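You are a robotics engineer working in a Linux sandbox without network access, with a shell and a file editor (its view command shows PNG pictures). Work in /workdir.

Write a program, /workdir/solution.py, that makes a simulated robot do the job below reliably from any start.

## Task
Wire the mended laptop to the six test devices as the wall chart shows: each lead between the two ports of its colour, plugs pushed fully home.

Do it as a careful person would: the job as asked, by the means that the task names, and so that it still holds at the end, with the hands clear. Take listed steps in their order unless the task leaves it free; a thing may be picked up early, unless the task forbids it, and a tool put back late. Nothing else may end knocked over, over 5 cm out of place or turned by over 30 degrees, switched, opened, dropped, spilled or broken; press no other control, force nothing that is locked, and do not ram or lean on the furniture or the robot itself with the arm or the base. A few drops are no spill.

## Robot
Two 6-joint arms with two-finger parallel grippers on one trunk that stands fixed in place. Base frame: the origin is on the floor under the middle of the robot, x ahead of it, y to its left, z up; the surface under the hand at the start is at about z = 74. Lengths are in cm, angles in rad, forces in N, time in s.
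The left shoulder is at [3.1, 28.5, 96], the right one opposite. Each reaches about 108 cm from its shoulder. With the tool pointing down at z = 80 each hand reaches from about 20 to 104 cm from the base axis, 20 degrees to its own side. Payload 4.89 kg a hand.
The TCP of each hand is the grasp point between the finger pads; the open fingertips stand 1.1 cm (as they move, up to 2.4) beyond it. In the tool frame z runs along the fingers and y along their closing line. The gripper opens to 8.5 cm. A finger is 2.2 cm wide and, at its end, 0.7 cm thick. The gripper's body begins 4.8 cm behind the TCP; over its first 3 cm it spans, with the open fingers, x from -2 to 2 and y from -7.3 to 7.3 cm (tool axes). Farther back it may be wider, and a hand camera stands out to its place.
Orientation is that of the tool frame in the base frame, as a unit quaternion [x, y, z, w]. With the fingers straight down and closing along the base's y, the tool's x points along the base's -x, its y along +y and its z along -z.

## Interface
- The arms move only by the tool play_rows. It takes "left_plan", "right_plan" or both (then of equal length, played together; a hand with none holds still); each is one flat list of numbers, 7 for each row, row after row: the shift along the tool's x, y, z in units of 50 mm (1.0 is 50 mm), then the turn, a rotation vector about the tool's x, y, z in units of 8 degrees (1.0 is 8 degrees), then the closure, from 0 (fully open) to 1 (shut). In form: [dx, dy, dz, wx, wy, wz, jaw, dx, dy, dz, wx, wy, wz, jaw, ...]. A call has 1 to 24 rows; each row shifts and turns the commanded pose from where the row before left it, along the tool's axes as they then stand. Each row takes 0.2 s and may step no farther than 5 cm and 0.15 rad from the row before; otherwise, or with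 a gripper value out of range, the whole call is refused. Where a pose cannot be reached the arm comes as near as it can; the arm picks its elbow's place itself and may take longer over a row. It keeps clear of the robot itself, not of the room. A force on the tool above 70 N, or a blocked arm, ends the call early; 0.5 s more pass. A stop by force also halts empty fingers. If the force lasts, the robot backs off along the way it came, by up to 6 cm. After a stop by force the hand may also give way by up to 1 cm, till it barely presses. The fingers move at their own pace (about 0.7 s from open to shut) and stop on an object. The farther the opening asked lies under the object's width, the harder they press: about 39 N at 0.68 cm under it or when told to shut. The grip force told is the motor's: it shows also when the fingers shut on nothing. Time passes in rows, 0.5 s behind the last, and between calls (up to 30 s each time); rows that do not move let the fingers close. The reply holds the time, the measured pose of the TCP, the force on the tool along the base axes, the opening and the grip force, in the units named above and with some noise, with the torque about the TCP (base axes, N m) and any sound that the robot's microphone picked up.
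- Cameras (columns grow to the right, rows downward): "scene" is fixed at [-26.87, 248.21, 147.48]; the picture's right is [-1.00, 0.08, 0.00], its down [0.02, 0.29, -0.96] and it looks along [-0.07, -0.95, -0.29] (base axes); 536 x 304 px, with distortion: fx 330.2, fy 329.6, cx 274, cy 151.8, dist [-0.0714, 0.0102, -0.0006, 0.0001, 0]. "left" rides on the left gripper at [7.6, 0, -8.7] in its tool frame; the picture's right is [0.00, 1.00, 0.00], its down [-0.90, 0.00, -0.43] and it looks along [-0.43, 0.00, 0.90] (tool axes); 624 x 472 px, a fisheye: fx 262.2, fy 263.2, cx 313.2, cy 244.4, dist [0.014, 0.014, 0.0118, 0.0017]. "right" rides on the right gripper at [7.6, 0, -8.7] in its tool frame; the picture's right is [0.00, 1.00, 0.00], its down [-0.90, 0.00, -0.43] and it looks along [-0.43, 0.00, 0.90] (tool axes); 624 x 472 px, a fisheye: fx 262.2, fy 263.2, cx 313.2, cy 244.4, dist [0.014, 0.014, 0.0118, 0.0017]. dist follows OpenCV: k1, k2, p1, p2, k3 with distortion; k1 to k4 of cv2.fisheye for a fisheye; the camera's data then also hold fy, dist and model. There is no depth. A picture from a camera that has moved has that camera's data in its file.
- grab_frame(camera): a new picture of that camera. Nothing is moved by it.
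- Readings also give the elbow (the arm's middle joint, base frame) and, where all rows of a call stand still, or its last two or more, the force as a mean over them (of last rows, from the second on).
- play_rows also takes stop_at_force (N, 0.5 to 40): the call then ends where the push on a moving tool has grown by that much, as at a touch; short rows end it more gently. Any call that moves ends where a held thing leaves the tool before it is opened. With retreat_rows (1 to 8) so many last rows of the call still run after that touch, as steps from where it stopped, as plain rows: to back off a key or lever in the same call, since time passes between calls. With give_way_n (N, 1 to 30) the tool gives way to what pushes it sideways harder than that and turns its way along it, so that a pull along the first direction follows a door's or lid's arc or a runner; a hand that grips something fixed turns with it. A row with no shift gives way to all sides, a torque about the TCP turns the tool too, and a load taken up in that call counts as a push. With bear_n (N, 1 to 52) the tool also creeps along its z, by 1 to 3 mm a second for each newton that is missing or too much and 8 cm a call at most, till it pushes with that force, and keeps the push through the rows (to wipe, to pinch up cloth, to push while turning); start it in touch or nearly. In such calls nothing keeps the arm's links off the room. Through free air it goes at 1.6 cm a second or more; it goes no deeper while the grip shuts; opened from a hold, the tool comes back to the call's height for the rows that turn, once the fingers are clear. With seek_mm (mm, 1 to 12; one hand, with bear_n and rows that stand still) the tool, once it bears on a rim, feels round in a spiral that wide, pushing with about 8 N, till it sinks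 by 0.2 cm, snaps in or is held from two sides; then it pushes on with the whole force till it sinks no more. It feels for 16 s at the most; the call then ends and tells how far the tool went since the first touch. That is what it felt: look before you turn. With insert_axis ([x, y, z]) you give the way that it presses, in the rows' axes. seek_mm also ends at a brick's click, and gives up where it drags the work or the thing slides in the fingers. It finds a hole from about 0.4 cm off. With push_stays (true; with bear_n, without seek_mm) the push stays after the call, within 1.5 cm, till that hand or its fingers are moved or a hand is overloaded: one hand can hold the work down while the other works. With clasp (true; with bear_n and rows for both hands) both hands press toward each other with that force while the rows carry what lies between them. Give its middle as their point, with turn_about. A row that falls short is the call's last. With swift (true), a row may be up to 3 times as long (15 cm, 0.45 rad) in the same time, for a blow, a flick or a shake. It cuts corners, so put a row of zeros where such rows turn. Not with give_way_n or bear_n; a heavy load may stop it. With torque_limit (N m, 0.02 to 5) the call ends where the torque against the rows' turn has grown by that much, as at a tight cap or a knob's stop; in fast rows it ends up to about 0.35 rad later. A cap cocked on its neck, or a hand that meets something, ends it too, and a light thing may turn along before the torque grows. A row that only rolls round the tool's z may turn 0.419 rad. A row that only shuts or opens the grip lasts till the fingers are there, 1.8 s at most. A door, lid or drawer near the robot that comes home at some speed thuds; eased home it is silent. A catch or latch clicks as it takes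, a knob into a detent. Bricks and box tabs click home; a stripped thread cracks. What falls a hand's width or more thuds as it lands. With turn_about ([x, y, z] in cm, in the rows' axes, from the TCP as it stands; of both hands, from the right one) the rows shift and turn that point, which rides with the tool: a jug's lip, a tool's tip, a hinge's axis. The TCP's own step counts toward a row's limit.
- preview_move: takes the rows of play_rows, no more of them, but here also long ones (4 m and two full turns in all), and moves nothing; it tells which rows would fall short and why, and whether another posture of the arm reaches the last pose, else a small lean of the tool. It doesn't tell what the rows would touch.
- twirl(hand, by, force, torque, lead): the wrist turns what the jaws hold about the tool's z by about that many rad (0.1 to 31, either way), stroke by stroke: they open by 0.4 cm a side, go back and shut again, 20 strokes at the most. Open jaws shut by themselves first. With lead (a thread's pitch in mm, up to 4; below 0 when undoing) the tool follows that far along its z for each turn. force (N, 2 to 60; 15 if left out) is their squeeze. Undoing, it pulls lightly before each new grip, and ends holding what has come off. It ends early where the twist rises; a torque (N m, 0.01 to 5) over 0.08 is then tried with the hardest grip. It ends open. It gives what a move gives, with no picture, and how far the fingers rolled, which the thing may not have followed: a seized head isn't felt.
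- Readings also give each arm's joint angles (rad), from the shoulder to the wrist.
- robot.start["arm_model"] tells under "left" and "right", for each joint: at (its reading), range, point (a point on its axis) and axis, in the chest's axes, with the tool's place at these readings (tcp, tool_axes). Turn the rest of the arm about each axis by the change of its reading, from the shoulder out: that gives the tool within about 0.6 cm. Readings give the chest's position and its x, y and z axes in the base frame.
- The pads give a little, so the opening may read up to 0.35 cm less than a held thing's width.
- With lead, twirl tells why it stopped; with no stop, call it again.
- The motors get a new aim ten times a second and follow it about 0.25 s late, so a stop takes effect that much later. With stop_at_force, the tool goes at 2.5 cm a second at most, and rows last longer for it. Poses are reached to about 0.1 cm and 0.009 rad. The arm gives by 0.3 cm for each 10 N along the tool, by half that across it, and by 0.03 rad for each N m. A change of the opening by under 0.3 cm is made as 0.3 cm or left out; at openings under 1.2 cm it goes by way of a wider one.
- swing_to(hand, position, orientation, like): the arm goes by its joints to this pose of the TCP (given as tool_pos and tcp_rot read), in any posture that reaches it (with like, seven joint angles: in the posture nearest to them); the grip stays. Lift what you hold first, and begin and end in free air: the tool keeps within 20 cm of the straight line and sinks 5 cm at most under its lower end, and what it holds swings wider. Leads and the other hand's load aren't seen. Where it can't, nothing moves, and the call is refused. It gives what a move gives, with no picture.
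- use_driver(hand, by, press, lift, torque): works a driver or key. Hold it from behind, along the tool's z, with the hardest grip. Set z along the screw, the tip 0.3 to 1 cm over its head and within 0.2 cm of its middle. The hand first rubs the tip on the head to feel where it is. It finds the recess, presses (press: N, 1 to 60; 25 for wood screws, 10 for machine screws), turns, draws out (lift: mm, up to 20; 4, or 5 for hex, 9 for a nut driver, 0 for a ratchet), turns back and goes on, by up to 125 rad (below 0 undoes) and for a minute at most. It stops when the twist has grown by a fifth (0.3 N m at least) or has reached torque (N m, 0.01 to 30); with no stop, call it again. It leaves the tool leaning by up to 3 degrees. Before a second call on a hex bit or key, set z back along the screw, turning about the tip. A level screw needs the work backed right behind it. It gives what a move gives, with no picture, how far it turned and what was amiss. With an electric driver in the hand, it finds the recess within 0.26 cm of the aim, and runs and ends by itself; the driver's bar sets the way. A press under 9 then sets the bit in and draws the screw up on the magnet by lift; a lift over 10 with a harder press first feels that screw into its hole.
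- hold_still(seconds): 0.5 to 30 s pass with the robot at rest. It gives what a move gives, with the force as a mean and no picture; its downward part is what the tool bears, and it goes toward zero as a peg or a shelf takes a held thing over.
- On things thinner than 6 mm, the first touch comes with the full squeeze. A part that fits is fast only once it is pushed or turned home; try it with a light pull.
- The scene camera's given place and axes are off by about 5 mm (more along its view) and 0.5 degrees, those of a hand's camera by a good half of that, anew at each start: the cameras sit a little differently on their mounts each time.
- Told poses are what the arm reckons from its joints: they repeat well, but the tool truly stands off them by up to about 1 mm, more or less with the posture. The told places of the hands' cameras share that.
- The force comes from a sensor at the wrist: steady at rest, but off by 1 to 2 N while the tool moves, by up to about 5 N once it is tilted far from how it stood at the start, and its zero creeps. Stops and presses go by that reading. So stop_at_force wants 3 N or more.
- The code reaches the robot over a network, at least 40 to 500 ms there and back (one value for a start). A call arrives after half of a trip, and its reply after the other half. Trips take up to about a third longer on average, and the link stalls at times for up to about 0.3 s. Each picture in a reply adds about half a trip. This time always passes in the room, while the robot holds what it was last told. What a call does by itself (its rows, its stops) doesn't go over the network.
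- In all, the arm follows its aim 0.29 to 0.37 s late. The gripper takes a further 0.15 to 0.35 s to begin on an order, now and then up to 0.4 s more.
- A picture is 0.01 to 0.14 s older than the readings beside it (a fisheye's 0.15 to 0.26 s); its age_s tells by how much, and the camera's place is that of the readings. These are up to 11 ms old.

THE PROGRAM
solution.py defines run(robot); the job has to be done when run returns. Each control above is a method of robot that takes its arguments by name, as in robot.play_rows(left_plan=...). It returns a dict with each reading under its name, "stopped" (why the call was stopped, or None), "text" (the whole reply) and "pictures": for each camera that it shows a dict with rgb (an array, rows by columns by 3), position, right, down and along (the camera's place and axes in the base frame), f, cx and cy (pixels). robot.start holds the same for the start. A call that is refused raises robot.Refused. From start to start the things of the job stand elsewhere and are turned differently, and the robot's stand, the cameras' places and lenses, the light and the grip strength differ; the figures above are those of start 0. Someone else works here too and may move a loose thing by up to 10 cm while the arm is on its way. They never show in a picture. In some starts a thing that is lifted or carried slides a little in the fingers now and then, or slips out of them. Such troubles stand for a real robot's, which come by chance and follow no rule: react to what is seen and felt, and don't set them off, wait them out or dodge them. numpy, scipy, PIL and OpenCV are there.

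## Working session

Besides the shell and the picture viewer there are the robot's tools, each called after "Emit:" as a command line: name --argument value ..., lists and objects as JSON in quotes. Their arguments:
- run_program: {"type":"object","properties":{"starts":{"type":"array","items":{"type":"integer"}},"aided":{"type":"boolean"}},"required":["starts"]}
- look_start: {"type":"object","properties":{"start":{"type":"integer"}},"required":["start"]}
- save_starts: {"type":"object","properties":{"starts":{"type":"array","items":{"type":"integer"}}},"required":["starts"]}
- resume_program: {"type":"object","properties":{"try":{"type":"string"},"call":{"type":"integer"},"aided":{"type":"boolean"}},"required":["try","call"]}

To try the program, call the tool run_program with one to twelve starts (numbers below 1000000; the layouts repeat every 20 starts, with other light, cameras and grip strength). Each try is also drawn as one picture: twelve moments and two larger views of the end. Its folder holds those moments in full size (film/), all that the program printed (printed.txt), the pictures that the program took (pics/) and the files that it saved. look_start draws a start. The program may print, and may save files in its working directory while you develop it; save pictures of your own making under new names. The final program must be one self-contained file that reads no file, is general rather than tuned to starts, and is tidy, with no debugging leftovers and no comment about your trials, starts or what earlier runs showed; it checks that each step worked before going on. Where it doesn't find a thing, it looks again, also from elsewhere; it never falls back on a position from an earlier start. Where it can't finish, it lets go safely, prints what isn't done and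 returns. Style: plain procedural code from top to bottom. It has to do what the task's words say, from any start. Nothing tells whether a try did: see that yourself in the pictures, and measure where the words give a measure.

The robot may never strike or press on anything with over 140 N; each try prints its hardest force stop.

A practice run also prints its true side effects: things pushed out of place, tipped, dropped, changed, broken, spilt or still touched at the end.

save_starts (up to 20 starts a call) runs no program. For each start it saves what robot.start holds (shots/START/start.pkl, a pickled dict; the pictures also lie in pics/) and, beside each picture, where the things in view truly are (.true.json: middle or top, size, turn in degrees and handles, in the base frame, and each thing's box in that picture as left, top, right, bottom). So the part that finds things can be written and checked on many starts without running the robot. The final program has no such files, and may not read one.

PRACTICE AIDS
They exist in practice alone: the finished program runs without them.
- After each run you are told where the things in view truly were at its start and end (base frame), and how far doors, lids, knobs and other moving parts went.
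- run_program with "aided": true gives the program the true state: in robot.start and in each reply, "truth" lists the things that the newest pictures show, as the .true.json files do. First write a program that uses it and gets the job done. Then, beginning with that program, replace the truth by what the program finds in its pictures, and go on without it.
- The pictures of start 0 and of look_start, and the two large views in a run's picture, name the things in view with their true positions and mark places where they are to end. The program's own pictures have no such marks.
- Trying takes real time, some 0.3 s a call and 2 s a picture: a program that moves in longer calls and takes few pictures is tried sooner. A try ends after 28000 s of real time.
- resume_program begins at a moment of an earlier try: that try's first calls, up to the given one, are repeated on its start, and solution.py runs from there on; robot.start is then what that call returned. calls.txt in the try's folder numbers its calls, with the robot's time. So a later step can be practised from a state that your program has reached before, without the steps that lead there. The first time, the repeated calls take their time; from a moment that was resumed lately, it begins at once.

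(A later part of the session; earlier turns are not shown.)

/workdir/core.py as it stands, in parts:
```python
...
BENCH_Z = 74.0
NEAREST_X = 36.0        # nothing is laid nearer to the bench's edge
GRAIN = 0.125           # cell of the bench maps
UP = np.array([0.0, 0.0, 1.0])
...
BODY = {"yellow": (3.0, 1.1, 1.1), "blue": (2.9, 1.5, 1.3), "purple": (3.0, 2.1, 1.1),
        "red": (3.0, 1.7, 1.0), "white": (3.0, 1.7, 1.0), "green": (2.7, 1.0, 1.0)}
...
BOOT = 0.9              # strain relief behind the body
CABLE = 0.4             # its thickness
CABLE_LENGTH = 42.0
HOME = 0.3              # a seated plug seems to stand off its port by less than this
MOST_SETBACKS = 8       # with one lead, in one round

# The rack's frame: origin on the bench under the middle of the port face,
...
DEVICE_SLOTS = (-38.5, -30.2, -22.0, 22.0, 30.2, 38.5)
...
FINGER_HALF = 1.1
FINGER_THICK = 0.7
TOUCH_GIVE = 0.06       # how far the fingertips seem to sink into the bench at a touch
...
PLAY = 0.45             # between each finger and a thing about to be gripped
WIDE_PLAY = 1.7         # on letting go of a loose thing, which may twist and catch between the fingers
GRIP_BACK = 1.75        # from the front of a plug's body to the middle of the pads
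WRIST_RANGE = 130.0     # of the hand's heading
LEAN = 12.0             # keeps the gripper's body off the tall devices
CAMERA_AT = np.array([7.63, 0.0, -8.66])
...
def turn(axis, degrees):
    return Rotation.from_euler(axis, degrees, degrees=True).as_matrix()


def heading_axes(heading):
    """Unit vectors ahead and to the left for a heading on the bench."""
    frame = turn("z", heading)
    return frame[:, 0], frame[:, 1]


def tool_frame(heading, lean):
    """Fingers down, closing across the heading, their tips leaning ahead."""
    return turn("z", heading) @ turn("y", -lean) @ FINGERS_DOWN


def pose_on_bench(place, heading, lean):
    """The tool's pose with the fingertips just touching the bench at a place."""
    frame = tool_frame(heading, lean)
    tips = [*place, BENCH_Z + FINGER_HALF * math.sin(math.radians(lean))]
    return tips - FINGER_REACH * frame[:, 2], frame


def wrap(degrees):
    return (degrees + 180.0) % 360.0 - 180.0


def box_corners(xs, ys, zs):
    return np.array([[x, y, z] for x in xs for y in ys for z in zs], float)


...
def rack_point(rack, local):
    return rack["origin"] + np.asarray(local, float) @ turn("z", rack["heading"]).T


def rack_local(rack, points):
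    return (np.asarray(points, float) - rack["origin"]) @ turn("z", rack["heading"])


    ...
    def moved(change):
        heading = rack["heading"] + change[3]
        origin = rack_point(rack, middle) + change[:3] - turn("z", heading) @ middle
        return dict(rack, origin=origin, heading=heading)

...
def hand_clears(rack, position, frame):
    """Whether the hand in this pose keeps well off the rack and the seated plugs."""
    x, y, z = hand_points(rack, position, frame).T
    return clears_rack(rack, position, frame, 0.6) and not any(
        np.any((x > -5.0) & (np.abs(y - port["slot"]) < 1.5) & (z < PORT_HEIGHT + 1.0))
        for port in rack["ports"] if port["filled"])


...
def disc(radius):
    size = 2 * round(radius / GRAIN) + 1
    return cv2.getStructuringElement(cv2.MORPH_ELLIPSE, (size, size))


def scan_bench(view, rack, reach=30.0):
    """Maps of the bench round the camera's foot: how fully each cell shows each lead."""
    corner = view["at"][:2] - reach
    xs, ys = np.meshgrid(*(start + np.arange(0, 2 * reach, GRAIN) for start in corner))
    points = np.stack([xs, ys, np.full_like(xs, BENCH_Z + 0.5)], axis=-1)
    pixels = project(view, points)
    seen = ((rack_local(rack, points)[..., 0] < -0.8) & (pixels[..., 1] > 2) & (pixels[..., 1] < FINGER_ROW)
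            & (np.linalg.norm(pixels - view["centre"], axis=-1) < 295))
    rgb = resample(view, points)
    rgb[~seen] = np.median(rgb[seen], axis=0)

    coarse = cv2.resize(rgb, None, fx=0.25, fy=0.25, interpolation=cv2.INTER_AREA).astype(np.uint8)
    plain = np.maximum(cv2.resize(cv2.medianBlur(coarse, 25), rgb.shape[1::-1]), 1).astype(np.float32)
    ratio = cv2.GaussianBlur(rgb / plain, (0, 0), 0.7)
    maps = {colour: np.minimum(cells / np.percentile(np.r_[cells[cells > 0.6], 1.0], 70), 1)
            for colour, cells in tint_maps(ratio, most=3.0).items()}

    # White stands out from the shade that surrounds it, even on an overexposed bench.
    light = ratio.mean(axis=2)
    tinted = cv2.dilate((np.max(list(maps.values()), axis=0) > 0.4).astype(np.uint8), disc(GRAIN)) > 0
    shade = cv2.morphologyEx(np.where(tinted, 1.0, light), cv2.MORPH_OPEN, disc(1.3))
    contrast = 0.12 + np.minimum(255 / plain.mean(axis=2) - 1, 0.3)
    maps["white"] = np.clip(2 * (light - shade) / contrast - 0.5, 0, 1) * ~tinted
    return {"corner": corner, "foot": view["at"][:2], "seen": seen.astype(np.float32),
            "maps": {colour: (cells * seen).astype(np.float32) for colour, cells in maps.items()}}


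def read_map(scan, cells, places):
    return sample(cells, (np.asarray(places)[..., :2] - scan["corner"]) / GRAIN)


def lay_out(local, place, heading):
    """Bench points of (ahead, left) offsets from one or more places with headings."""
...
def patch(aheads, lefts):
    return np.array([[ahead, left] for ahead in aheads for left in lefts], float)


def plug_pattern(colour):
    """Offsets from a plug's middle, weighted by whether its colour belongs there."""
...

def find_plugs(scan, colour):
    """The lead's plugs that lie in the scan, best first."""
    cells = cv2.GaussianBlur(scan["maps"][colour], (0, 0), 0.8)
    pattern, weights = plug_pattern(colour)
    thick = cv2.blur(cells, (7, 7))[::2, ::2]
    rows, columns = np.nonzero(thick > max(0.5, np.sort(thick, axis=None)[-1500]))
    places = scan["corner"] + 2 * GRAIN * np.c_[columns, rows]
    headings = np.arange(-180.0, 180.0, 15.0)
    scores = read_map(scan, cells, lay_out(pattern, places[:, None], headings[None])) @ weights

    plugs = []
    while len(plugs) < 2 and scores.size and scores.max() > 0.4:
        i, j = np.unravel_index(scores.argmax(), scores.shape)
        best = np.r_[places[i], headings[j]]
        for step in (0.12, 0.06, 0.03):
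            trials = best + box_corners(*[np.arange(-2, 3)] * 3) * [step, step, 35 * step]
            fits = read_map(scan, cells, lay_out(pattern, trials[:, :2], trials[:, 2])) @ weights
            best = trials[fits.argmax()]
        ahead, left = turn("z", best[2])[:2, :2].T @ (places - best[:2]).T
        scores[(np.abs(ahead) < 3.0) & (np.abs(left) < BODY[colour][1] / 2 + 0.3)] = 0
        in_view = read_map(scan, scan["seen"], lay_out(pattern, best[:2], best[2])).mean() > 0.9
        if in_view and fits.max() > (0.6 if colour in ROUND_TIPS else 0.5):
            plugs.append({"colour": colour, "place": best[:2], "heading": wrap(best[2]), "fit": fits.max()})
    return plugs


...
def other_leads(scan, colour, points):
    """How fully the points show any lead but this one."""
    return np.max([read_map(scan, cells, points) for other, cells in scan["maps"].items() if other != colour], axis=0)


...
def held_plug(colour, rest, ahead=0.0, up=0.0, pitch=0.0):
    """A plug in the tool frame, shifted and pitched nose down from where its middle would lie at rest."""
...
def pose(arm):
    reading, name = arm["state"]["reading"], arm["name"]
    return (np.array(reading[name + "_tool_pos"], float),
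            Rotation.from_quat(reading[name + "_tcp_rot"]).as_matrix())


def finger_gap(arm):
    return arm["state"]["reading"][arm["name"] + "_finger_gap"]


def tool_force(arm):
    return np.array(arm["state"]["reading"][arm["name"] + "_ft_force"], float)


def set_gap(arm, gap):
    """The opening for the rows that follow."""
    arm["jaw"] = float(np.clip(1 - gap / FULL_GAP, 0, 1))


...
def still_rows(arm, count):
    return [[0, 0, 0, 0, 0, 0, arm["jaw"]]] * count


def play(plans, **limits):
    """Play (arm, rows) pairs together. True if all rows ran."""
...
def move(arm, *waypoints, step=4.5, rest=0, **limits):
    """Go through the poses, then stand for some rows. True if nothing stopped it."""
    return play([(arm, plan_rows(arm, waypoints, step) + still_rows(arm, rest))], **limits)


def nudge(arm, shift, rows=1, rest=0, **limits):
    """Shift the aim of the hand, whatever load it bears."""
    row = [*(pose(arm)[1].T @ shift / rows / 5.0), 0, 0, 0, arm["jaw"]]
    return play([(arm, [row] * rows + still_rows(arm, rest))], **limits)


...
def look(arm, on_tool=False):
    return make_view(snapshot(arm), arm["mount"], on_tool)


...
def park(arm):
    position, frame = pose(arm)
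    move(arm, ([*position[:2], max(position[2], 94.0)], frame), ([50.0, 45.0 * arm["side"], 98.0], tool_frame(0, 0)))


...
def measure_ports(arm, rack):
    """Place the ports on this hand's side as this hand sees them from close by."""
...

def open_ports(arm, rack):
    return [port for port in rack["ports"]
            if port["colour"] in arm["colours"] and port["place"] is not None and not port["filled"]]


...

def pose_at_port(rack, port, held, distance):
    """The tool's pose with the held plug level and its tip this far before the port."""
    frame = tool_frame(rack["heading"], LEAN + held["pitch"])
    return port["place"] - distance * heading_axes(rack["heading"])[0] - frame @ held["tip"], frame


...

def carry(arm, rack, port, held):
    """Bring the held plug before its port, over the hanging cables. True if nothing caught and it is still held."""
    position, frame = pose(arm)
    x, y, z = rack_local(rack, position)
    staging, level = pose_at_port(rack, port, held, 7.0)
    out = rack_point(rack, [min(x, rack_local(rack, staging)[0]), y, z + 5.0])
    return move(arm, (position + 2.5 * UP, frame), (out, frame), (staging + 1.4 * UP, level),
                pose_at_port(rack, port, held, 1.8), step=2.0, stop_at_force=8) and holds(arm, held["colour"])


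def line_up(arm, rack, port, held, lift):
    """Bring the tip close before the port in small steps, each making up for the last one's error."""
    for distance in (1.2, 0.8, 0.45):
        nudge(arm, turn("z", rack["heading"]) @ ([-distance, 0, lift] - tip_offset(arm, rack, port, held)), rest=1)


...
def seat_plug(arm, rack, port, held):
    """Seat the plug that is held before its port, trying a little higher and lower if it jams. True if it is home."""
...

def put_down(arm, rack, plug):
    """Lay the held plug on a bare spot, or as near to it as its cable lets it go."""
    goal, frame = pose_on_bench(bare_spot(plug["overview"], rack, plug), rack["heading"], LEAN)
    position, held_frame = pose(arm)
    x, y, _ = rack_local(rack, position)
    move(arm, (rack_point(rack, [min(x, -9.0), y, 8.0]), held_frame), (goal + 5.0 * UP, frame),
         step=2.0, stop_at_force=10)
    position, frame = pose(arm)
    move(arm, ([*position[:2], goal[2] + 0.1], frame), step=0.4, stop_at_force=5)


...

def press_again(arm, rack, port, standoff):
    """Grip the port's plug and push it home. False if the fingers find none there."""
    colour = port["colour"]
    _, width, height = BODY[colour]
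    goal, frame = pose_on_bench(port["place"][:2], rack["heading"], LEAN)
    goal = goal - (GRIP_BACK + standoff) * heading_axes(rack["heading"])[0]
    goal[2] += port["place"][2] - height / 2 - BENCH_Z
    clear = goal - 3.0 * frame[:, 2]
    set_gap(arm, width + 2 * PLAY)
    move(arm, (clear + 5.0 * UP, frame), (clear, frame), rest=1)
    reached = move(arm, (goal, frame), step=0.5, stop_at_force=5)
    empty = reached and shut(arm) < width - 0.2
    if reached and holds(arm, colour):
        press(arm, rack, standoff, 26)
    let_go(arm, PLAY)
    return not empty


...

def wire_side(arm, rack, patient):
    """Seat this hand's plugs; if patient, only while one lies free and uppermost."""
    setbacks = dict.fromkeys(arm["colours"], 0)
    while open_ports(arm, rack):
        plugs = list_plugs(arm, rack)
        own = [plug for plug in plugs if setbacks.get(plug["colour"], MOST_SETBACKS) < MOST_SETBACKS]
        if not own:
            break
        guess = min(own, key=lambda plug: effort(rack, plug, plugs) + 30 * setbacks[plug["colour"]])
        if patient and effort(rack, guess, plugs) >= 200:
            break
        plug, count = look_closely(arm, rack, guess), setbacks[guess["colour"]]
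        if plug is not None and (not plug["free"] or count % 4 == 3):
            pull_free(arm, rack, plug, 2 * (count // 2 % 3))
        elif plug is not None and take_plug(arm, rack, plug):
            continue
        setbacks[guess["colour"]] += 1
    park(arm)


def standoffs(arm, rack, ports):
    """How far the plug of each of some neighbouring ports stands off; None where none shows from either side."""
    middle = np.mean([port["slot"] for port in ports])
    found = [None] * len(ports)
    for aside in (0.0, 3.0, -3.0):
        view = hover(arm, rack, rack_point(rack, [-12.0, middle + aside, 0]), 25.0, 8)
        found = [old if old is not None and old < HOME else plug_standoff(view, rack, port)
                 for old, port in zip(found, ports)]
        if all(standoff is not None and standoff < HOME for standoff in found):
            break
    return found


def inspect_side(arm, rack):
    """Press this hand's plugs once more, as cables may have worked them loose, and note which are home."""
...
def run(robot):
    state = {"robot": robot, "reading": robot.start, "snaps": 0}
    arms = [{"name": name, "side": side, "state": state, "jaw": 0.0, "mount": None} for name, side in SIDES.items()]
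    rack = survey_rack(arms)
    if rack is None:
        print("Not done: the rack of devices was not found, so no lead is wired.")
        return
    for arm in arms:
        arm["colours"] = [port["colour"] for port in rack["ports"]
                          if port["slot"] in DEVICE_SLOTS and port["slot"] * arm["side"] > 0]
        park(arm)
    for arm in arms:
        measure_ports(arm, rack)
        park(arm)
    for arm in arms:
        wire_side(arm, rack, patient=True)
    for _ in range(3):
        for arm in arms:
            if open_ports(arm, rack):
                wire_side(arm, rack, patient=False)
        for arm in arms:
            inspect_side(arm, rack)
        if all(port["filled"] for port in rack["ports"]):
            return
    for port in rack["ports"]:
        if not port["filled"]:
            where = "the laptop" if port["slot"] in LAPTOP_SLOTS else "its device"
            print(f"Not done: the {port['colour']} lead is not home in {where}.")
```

View /workdir/v/m.png

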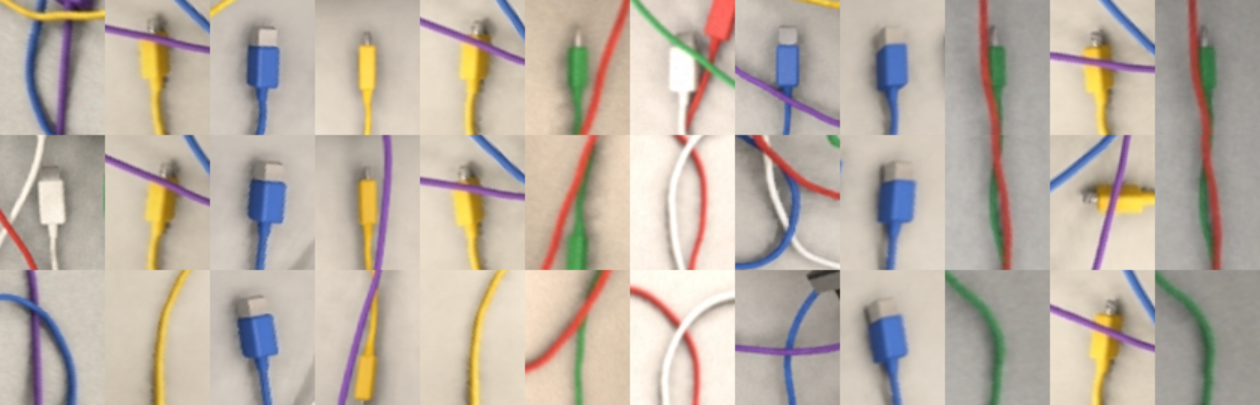

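```bash
cd /workdir && cp -r src v/src_ctx4a && python - <<'PY'
p='src/d_plugs.py'; s=open(p).read()
s=s.replace('''np.clip(2 * (light - shade) / contrast - 0.5, 0, 1) * ~tinted''','''np.clip(2 * (light - shade) / contrast - 0.5, 0, 1) * (light > 0.97) * ~tinted''')
s=s[:s.index('def find_plugs')]+'''def other_leads(scan, colour):
    """How fully each cell shows any lead but this one."""
    return np.max([cells for other, cells in scan["maps"].items() if other != colour], axis=0)


def find_plugs(scan, colour):
    """The likeliest places of the lead's two plugs in the scan."""
    cells = cv2.GaussianBlur(scan["maps"][colour], (0, 0), 0.8)
    hidden = np.minimum(cv2.dilate(other_leads(scan, colour), disc(GRAIN)), 1 - cells)
    pattern, weights = plug_pattern(colour)
    fan = lay_out(patch((3.2, 4.2), [0]), [0, 0], np.arange(-36, 37, 6)).reshape(-1, 2)

    def fit(places, headings):
        """Where the lead ends, the parts that other leads hide get the benefit of the doubt."""
        points = lay_out(pattern, places, headings)
        ends = np.clip(1 - 2 * read_map(scan, cells, lay_out(fan, places, headings)).max(axis=-1), 0, 1)
        doubt = np.minimum(0.7 * read_map(scan, hidden, points) @ np.maximum(weights, 0), 0.2)
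        return read_map(scan, cells, points) @ weights + ends * doubt

    thick = cv2.blur(cells, (7, 7))[::2, ::2]
    rows, columns = np.nonzero(thick > max(0.35, np.sort(thick, axis=None)[-800]))
    places = scan["corner"] + 2 * GRAIN * np.c_[columns, rows]
    headings = np.arange(-180.0, 180.0, 15.0)
    scores = fit(places[:, None], headings[None])

    plugs = []
    while len(plugs) < 2 and scores.size and scores.max() > 0.4:
        i, j = np.unravel_index(scores.argmax(), scores.shape)
        best = np.r_[places[i], headings[j]]
        for step in (0.12, 0.06, 0.03):
            trials = best + box_corners(*[np.arange(-2, 3)] * 3) * [step, step, 35 * step]
            fits = fit(trials[:, :2], trials[:, 2])
            best = trials[fits.argmax()]
        ahead, left = turn("z", best[2])[:2, :2].T @ (places - best[:2]).T
        scores[(np.abs(ahead) < 3.0) & (np.abs(left) < BODY[colour][1] / 2 + 0.5)] = 0
        if fits.max() > 0.5 and read_map(scan, scan["seen"], lay_out(pattern, best[:2], best[2])).mean() > 0.9:
            plugs.append({"colour": colour, "place": best[:2], "heading": wrap(best[2]), "scan": scan,
                          "trust": fits.max() - 0.008 * np.linalg.norm(best[:2] - scan["foot"])})
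    return plugs


def trace_cable(plug, length=28.0, step=0.5):
    """Rows of x, y and heading along the cable, from the plug's boot on, as far as it shows."""
    scan = plug["scan"]
    cells = cv2.GaussianBlur(scan["maps"][plug["colour"]], (0, 0), 1.0)
    cells = np.maximum(cells, 0.3 * other_leads(scan, plug["colour"]))
    boot = lay_out([[-BODY[plug["colour"]][0] / 2 - BOOT, 0]], plug["place"], plug["heading"])[0]
    paths, totals = np.array([[[*boot, plug["heading"] + 180, 1.0]]]), np.zeros(1)
    bends = np.array([-20, -12, -6, 0, 6, 12, 20])
    for _ in range(int(length / step)):
        headings = (paths[:, -1, 2, None] + bends).ravel()
        paths = np.repeat(paths, len(bends), axis=0)
        places = lay_out([[step, 0]], paths[:, -1, :2], headings)[:, 0]
        support = read_map(scan, cells, places)
        totals = (totals[:, None] - (bends / 45) ** 2).ravel() + support
        keep = np.argsort(-totals)[:150]
        paths = np.concatenate([paths, np.c_[places, headings, support][:, None]], axis=1)[keep]
        totals = totals[keep]
    return paths[0, :np.cumsum(paths[0, :, 3] - 0.35).argmax() + 1, :3]


def bench_to_rack(rack, places):
    """Depth (below zero before the port face) and place along the rack of bench points."""
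    return (np.asarray(places) - rack["origin"][:2]) @ turn("z", rack["heading"])[:2, :2]


def grip_place(plug):
    return lay_out([[BODY[plug["colour"]][0] / 2 - GRIP_BACK, 0]], plug["place"], plug["heading"])[0]


def grip_heading(plug):
    """The hand's heading on the plug: its own, or the reverse where the wrist doesn't turn so far."""
    return plug["heading"] if abs(plug["heading"]) < WRIST_RANGE else wrap(plug["heading"] + 180)


def find_entry(rack, plug):
    """Where the shut fingers can come down between the cables, to slide from there over the plug; or None."""
    scan, place, heading = plug["scan"], grip_place(plug), grip_heading(plug)
    if not hand_clears(rack, *pose_on_bench(place, heading, LEAN)):
        return None
    offsets = patch(np.arange(-3, 3.1, 0.5), np.arange(-3, 3.1, 0.5))
    entries = lay_out(offsets, place, heading)
    tips = lay_out(patch(np.linspace(-1.6, 1.4, 16), np.linspace(-1.0, 1.0, 11)), entries, heading)
    ahead, left = np.moveaxis((tips - place) @ turn("z", heading)[:2, :2], -1, 0)
    taken = np.maximum(read_map(scan, other_leads(scan, plug["colour"]), tips), 1 - read_map(scan, scan["seen"], tips))
    taken += read_map(scan, scan["maps"][plug["colour"]], tips) * (np.abs(left) > 1.4 + 0.2 * np.abs(ahead))
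    costs = 60 * taken.mean(axis=1) + np.linalg.norm(offsets, axis=1) + np.maximum(0, -offsets[:, 0])
    return next(entry for entry in entries[np.argsort(costs)]
                if hand_clears(rack, *pose_on_bench(entry, heading, LEAN)))


def can_pinch(rack, plug, place, heading):
    """Whether the plug's cable lies uppermost at a place, with bare bench for the fingers on both sides."""
    scan = plug["scan"]
    lefts = np.arange(CABLE / 2 + 0.35, CABLE / 2 + PLAY + FINGER_THICK + 0.25, GRAIN)
    aheads = np.arange(-FINGER_HALF - 0.2, FINGER_HALF + 0.21, GRAIN)
    beside, along = (lay_out(patch(aheads, across), place, heading) for across in (np.r_[-lefts, lefts], [0]))
    taken = read_map(scan, np.max([1 - scan["seen"], *scan["maps"].values()], axis=0), beside)
    return (np.sum(taken > 0.5) * GRAIN ** 2 < 0.1
            and read_map(scan, other_leads(scan, plug["colour"]), along).max() < 0.5
            and hand_clears(rack, *pose_on_bench(place, heading, 0)))


def overreach(rack, colour, places, length):
    """By how much the places lie farther from the lead's seated end, if it has one, than this much cable reaches."""
    for port in rack["ports"]:
        if port["colour"] == colour and port["filled"]:
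            return np.maximum(0, np.linalg.norm(bench_to_rack(rack, places) - [-4.0, port["slot"]], axis=-1) - length)
    return 0.0


def free_room(scan, plug):
    """A map of the distance to the nearest thing that stays behind when the plug is moved."""
    taken = (np.max(list(scan["maps"].values()), axis=0) > 0.5).astype(np.uint8)
    own = np.vstack([lay_out([[2.0, 0]], plug["place"], plug["heading"]), plug["cable"][:28, :2]])
    moving = cv2.polylines(np.zeros_like(taken), [np.int32((own - scan["corner"]) / GRAIN)], False, 1, 20)
    taken[(moving > 0) & (scan["maps"][plug["colour"]] > 0.1)] = 0
    taken = cv2.morphologyEx(taken, cv2.MORPH_OPEN, np.ones((2, 2), np.uint8))
    return cv2.distanceTransform(1 - taken, cv2.DIST_L2, 3) * GRAIN * scan["seen"]


def spot_costs(scan, room, rack, places, headings):
    """How badly each place and heading suits a plug: crowded, near an edge or turned away."""
    body, boot, tail = np.moveaxis(lay_out([[0, 0], [-3, 0], [-7, 0]], places, headings), -2, 0)
    depth, aside = bench_to_rack(rack, places).T
    return (-3 * np.minimum(read_map(scan, room, body), 3.0) - np.minimum(read_map(scan, room, boot), 2.0)
            + np.abs(wrap(headings - rack["heading"])) / 30 + 2 * np.maximum(0, 8 + depth)
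            + np.maximum(0, np.abs(aside) - 44) + 2 * np.maximum(0, NEAREST_X - tail[:, 0]))


def bare_spot(rack, plug, aside, keep):
    """A place to lay the plug down, kept to a place along the rack with this weight."""
    scan = plug["overview"]
    local = patch(np.arange(-28, -7), aside + np.arange(-16, 16.1, 0.5))
    places = lay_out(local, rack["origin"], rack["heading"])
    costs = (spot_costs(scan, free_room(scan, plug), rack, places, np.full(len(places), rack["heading"]))
             + 2 * overreach(rack, plug["colour"], places, CABLE_LENGTH - 18)
             + keep * np.abs(local[:, 1] - aside) + 0.25 * np.abs(local[:, 0] + 10))
    return places[costs.argmin()]


def trail(chain, shifts):
    """Where a chain of points comes to lie when its first is dragged by each of the shifts."""
    links = np.linalg.norm(np.diff(chain, axis=0), axis=1)
    chains = np.repeat(chain[None], len(shifts), axis=0)
    for _ in range(20):
        chains[:, 0] += shifts / 20
        for i, link in enumerate(links):
            away = chains[:, i + 1] - chains[:, i]
            chains[:, i + 1] = chains[:, i] + link * away / np.linalg.norm(away, axis=1, keepdims=True)
    return chains


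def plan_pulls(rack, plug):
    """Ways to trail the plug to a bare spot by its cable, best first: the pinch's place and heading, its shift and turn."""
    scan, cable = plug["scan"], plug["cable"]
    room = free_room(scan, plug)
    barriers = cv2.dilate(other_leads(scan, plug["colour"]), disc(1.5))
    bearings, distances = patch(np.arange(0, 360, 15), (4, 6, 8, 10, 12, 15, 18)).T
    shifts = distances[:, None] * lay_out([[1, 0]], [0, 0], bearings)[:, 0]
    plans = []
    for i in range(3, len(cable) - 2, 2):
        place, heading = cable[i, :2], wrap(2 * cable[i, 2]) / 2
        if not can_pinch(rack, plug, place, heading):
            continue
        chains = trail(np.vstack([cable[i::-3, :2], plug["place"]]), shifts)
        links = np.diff(chains, axis=1)
        headings = np.degrees(np.arctan2(links[..., 1], links[..., 0]))
        way = np.linspace(place + 0 * shifts, place + shifts, 12)
        costs = (spot_costs(scan, room, rack, chains[:, -1], headings[:, -1]) + 0.05 * i + 0.1 * distances
                 + 1.5 * distances * read_map(scan, barriers, way[2:]).mean(axis=0)
                 + 2 * overreach(rack, plug["colour"], way[-1], CABLE_LENGTH - 6 - i / 2)
                 + 2 * np.maximum(0, 8 + bench_to_rack(rack, way[-1])[:, 0])
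                 + 2 * np.maximum(0, NEAREST_X - way[-1, :, 0]))
        best = costs.argmin()
        plans.append((costs[best], place, heading, shifts[best], wrap(headings[best, 0] - cable[i, 2] + 180)))
    return [plan[1:] for plan in sorted(plans, key=lambda plan: plan[0])]
'''
open(p,'w').write(s)

p='src/f_job.py'; s=open(p).read()
a=s.index('def open_ports'); b=s.index('def pose_at_port')
s=s[:a]+'''def lead_ports(rack, colour):
    """The lead's port on its device and on the laptop."""
    return sorted((port for port in rack["ports"] if port["colour"] == colour), key=lambda port: -abs(port["slot"]))


def hover(arm, rack, foot, height, lean):
    """Take a picture with the camera this high above a place."""
    frame = tool_frame(rack["heading"], lean)
    goal = np.array([*foot[:2], BENCH_Z + height]) - frame @ CAMERA_AT
    position, held_frame = pose(arm)
    move(arm, ([*position[:2], max(position[2], 88.0)], held_frame), (goal, frame), rest=1)
    return look(arm)


def find_ends(arm, rack, colours, attempt):
    """The loose plugs of these leads, outermost first, as seen from as many places as it takes."""
    loose = {colour: sum(not port["filled"] for port in lead_ports(rack, colour)) for colour in colours}
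    ends = {colour: [] for colour in colours}
    views = ((-9, 22), (-9, 4), (-9, 38), (-25, 32), (-25, 8), (-9, -14), (-25, -14), (-18, 50))
    for x, y in views[attempt % 3:] + views[:attempt % 3]:
        scan = scan_bench(hover(arm, rack, rack_point(rack, [x, y * arm["side"], 0]), 34, -8), rack)
        for colour in colours:
            plugs = sorted(ends[colour] + find_plugs(scan, colour), key=lambda plug: -plug["trust"])
            ends[colour] = [plug for i, plug in enumerate(plugs) if all(
                np.linalg.norm(plug["place"] - other["place"]) > 1.4 for other in plugs[:i])][:loose[colour]]
        if all(sum(plug["trust"] > 0.6 for plug in ends[colour]) == loose[colour] for colour in colours):
            break
    return {colour: sorted(plugs, key=lambda plug: -outward(arm, rack, plug)) for colour, plugs in ends.items()}


def outward(arm, rack, plug):
    """How far the plug lies from the rack's middle toward this hand's end."""
    return arm["side"] * bench_to_rack(rack, plug["place"])[1]


def look_closely(arm, rack, guess):
    """The plug as seen from right above it; or None if it is no longer there."""
    scan = scan_bench(hover(arm, rack, guess["place"] + [-2.0, 0.0], 24, -8), rack)
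    plug = min(find_plugs(scan, guess["colour"]), default=None,
               key=lambda plug: np.linalg.norm(plug["place"] - guess["place"]))
    if plug is None or np.linalg.norm(plug["place"] - guess["place"]) > 3.0:
        return None
    return dict(plug, cable=trace_cable(plug), overview=guess["scan"])


# ------------------------------------------------------------------ handling

def come_down(arm, entry, place, heading, lean, top, gap):
    """Bring the fingers down round a thing until they touch. How high over the bench that is.

    They enter shut and open just over the thing's top, which sweeps hanging cables aside.
    """
    start, frame = pose_on_bench(entry, heading, lean)
    goal = pose_on_bench(place, heading, lean)[0]
    set_gap(arm, 0)
    move(arm, ([*start[:2], pose(arm)[0][2]], frame), (start + 6.0 * UP, frame), rest=1)
    move(arm, (start + top * UP, frame), (goal + top * UP, frame), step=0.5, stop_at_force=5)
    set_gap(arm, gap)
    play([(arm, still_rows(arm, 1))])
    if move(arm, (goal + 0.6 * UP, frame), step=0.3, stop_at_force=5):
        move(arm, (goal - 0.4 * UP, frame), step=0.1, stop_at_force=3.5)
    return pose(arm)[0][2] - goal[2] + TOUCH_GIVE


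def shut(arm):
    set_gap(arm, 0)
    play([(arm, still_rows(arm, 2))])
    return finger_gap(arm)


def holds(arm, colour):
    return abs(finger_gap(arm) - BODY[colour][1]) < 0.2


def ease(arm):
    """Give way to a cable that pulls the hand sideways."""
    for _ in range(4):
        pull = tool_force(arm) * [1, 1, 0]
        if np.linalg.norm(pull) < 2.5:
            return
        nudge(arm, 1.5 * pull / np.linalg.norm(pull), rows=3, rest=2, stop_at_force=5)


def let_go(arm, play_each_side):
    """Open and rise clear, gently, as a taut cable may cling to the fingers."""
    set_gap(arm, finger_gap(arm) + 2 * play_each_side)
    play([(arm, still_rows(arm, 2))])
    for _ in range(6):
        position, frame = pose(arm)
        if move(arm, ([*(position - 3.0 * frame[:, 2])[:2], 88.5], frame), step=1.0, stop_at_force=4):
            return
        ease(arm)


def pull_free(arm, rack, plug, attempt):
    """Pinch the plug's cable and trail the plug to a bare spot. False if there is nowhere to pinch."""
    plans = plan_pulls(rack, plug)
    if not plans:
        return False
    place, heading, shift, swing = plans[attempt % len(plans)]
    if come_down(arm, place, place, heading, 0, 1.5, CABLE + 2 * PLAY) < 0.3 and 0.1 < shut(arm) < CABLE + 0.2:
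        position, frame = pose(arm)
        turned = tool_frame(np.clip(heading + swing, -WRIST_RANGE, WRIST_RANGE), 0)
        move(arm, (position + 0.6 * UP, frame), (position + [*shift, 0.6], turned), step=1.0, stop_at_force=5)
        ease(arm)
    let_go(arm, WIDE_PLAY)
    return True


def grip_plug(arm, plug, entry):
    """Grip a plug where it lies. The plug in the tool frame; or None if the grip is no good for seating it."""
    colour, heading = plug["colour"], grip_heading(plug)
    _, width, height = BODY[colour]
    landing = come_down(arm, entry, grip_place(plug), heading, LEAN, height + 0.25, width + 2 * PLAY)
    if landing < 0.25:
        shut(arm)
        if holds(arm, colour):
            position, frame = pose(arm)
            rest = ([*plug["place"], BENCH_Z + landing + height / 2] - position) @ frame * [1, 0, 1]
            return held_plug(colour, rest) if heading == plug["heading"] else None
    if landing < 0.75:      # a cable may lie beside it: shut the fingers over that
        set_gap(arm, width + 2 * PLAY)
        play([(arm, still_rows(arm, 1))])
        nudge(arm, max(CABLE + 0.1 - landing, 0.1) * UP, rest=1)
        shut(arm)
    return None


'''+s[b:]

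a=s.index('def carry'); b=s.index('def line_up')
s=s[:a]+'''def way_up(arm, rack):
    """Poses that draw the held plug back from under any cable and lift it over the hanging ones."""
    position, frame = pose(arm)
    x, y, _ = rack_local(rack, position)
    back = position + 2.0 * frame[:, 0] * [1, 1, 0] + 0.8 * UP
    back[:2] = position[:2] if frame[:, 0] @ heading_axes(rack["heading"])[0] > 0 else back[:2]
    return (back, frame), (rack_point(rack, [min(x, -10.0), y, CARRY_HEIGHT]), frame)


def carry(arm, rack, port, held):
    """Bring the held plug before its port. True if nothing caught and it is still held."""
    staging, level = pose_at_port(rack, port, held, 7.0)
    return move(arm, *way_up(arm, rack), (staging + 1.4 * UP, level), pose_at_port(rack, port, held, 1.8),
                step=2.0, stop_at_force=8) and holds(arm, held["colour"])


'''+s[b:]

a=s.index('def put_down'); b=s.index('def press_again')
s=s[:a]+'''def put_down(arm, rack, plug, spot):
    """Lay the held plug on a spot, or as near to it as its cable lets it go, pointing at the rack."""
    heading = np.clip(rack["heading"] + grip_heading(plug) - plug["heading"], -WRIST_RANGE, WRIST_RANGE)
    goal, frame = pose_on_bench(spot, heading, LEAN)
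    ease(arm)
    move(arm, *way_up(arm, rack), ([*goal[:2], BENCH_Z + CARRY_HEIGHT], frame), step=2.0, stop_at_force=6)
    ease(arm)
    position, frame = pose(arm)
    move(arm, ([*position[:2], goal[2] + 0.1], frame), step=0.4, stop_at_force=4)


def take_plug(arm, rack, plug, entry, port, lane):
    """Seat the plug in its port or, where a lane is given, lay it there. False if it couldn't be gripped."""
    held = grip_plug(arm, plug, entry)
    gripped = holds(arm, plug["colour"])
    if held is not None and lane is None:
        port["filled"] = carry(arm, rack, port, held) and seat_plug(arm, rack, port, held)
    if not port["filled"] and holds(arm, plug["colour"]):
        aside, keep = (bench_to_rack(rack, plug["place"])[1], 0.3) if lane is None else (lane, 2.0)
        put_down(arm, rack, plug, bare_spot(rack, plug, aside, keep))
    let_go(arm, PLAY if port["filled"] else WIDE_PLAY)
    return gripped


'''+s[b:]

a=s.index('def wire_side'); b=s.index('def standoffs')
s=s[:a]+'''def in_the_way(arm, rack, port, ends):
    """The leads whose laptop end would get under the cable of this port's lead where it now lies, outermost first."""
    found = []
    for colour, plugs in ends.items():
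        device, laptop = lead_ports(rack, colour)
        if plugs and not laptop["filled"]:
            short = abs(device["slot"]) - outward(arm, rack, plugs[-1])
            if colour != port["colour"] and short > LANE + 2.0 or port is device and len(plugs) == 2 and short < 3.0:
                found.append(colour)
    return found


def wire_port(arm, rack, port):
    """Seat the port's plug, after laying the ends that are in the way beside their device's cable."""
    colours = arm["colours"][:arm["colours"].index(port["colour"]) + 1]
    tries = dict.fromkeys(colours, 0)
    while tries[port["colour"]] < MOST_TRIES and port["place"] is not None and not port["filled"]:
        open_leads = [colour for colour in colours if not all(end["filled"] for end in lead_ports(rack, colour))]
        ends = find_ends(arm, rack, open_leads, tries[port["colour"]])
        first = next((colour for colour in in_the_way(arm, rack, port, ends) if tries[colour] < 3), None)
        colour = first or port["colour"]
        device, laptop = lead_ports(rack, colour)
        target, lane = (laptop, device["slot"] - LANE * arm["side"]) if first else (port, None)
        attempt, tries[colour] = tries[colour], tries[colour] + 1
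        plug = look_closely(arm, rack, ends[colour][0 if target is device else -1]) if ends[colour] else None
        if plug is None:
            continue
        entry = find_entry(rack, plug)
        if (entry is None or attempt % 3 == 2) and pull_free(arm, rack, plug, attempt // 3):
            continue
        if entry is not None and not take_plug(arm, rack, plug, entry, target, lane):
            tries[colour] += attempt % 3 == 0


'''+s[b:]

a=s.index('    for arm in arms:\n        arm["colours"]'); b=s.index('        if all(port["filled"] for port in rack["ports"]):')
s=s[:a]+'''    for arm in arms:
        devices = [port for port in rack["ports"] if port["slot"] in DEVICE_SLOTS and port["slot"] * arm["side"] > 0]
        arm["colours"] = [port["colour"] for port in sorted(devices, key=lambda port: -abs(port["slot"]))]
        park(arm)
    for arm in arms:
        measure_ports(arm, rack)
        park(arm)

    # Device ends from the outermost lead in, laptop ends from the innermost out: each cable is laid over the last.
    for _ in range(3):
        for end, ranks in ((0, (0, 1)), (0, (2,)), (1, (2,)), (1, (1, 0))):
            for arm in arms:
                for rank in ranks:
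                    wire_port(arm, rack, lead_ports(rack, arm["colours"][rank])[end])
                park(arm)
        for arm in arms:
            inspect_side(arm, rack)
'''+s[b:]
open(p,'w').write(s)

p='src/a_const.py'; s=open(p).read()
s=s.replace('MOST_SETBACKS = 8       # with one lead, in one round\n','MOST_TRIES = 9          # with one plug, in one round\nLANE = 4.2              # a waiting plug lies this far inside its device\'s port\n')
s=s.replace("WRIST_RANGE = 130.0","CARRY_HEIGHT = 7.8      # of the TCP over the bench, clear of the hanging cables\nWRIST_RANGE = 130.0")
open(p,'w').write(s)
PY
./build.sh && python -c "import core" && sed -n '/^def way_up/,/^def carry/p' core.py
```

```text
def way_up(arm, rack):
    """Poses that draw the held plug back from under any cable and lift it over the hanging ones."""
    position, frame = pose(arm)
    x, y, _ = rack_local(rack, position)
    back = position + 2.0 * frame[:, 0] * [1, 1, 0] + 0.8 * UP
    back[:2] = position[:2] if frame[:, 0] @ heading_axes(rack["heading"])[0] > 0 else back[:2]
    return (back, frame), (rack_point(rack, [min(x, -10.0), y, CARRY_HEIGHT]), frame)


def carry(arm, rack, port, held):
```

```bash
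cd /workdir && ls && wc -l src/*.py dev/*.py && cat build.sh
```

```text
build.sh
cam.py
colstat.py
core.py
dev
ex1.py
ex2.py
ex3.py
fitmount.py
lib.py
mont.py
pics
runs
shots
solution.py
src
start0
v
   90 src/a_const.py
  140 src/b_camera.py
  132 src/c_rig.py
  243 src/d_plugs.py
   59 src/d_plugs2.py
   82 src/e_motion.py
  387 src/f_job.py
    9 dev/_ctx.py
   36 dev/calib.py
   27 dev/dev_survey.py
   12 dev/draw.py
   25 dev/ex_pull.py
   15 dev/grips.py
   20 dev/ih2.py
   24 dev/ih_draw.py
   28 dev/ih_feat.py
   37 dev/ih_fit.py
   17 dev/ih_test.py
   14 dev/ih_test2.py
   11 dev/ihpic.py
   16 dev/inhand_mont.py
   19 dev/ins.py
   16 dev/layouts.py
   78 dev/log.py
   20 dev/mk_inhand.py
   16 dev/mk_inhand2.py
   18 dev/mk_scans.py
   19 dev/mkresume.py
   23 dev/picof.py
   19 dev/prof.py
   15 dev/rect.py
   30 dev/story.py
   46 dev/t_len.py
   11 dev/t_len2.py
   56 dev/t_plugs.py
   11 dev/zoff.py
 1821 total
#!/bin/bash
# usage: build.sh [dev wrapper]  -> solution.py
cd /workdir
python - "$@" <<'PY'
import sys,glob
parts=[open(f).read().strip('\n') for f in sorted(glob.glob('src/*.py'))]
core='\n\n\n'.join(parts)+'\n'
open('core.py','w').write(core)
open('solution.py','w').write(core+''.join('\n\n'+open(f).read() for f in sys.argv[1:]))
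PY
```

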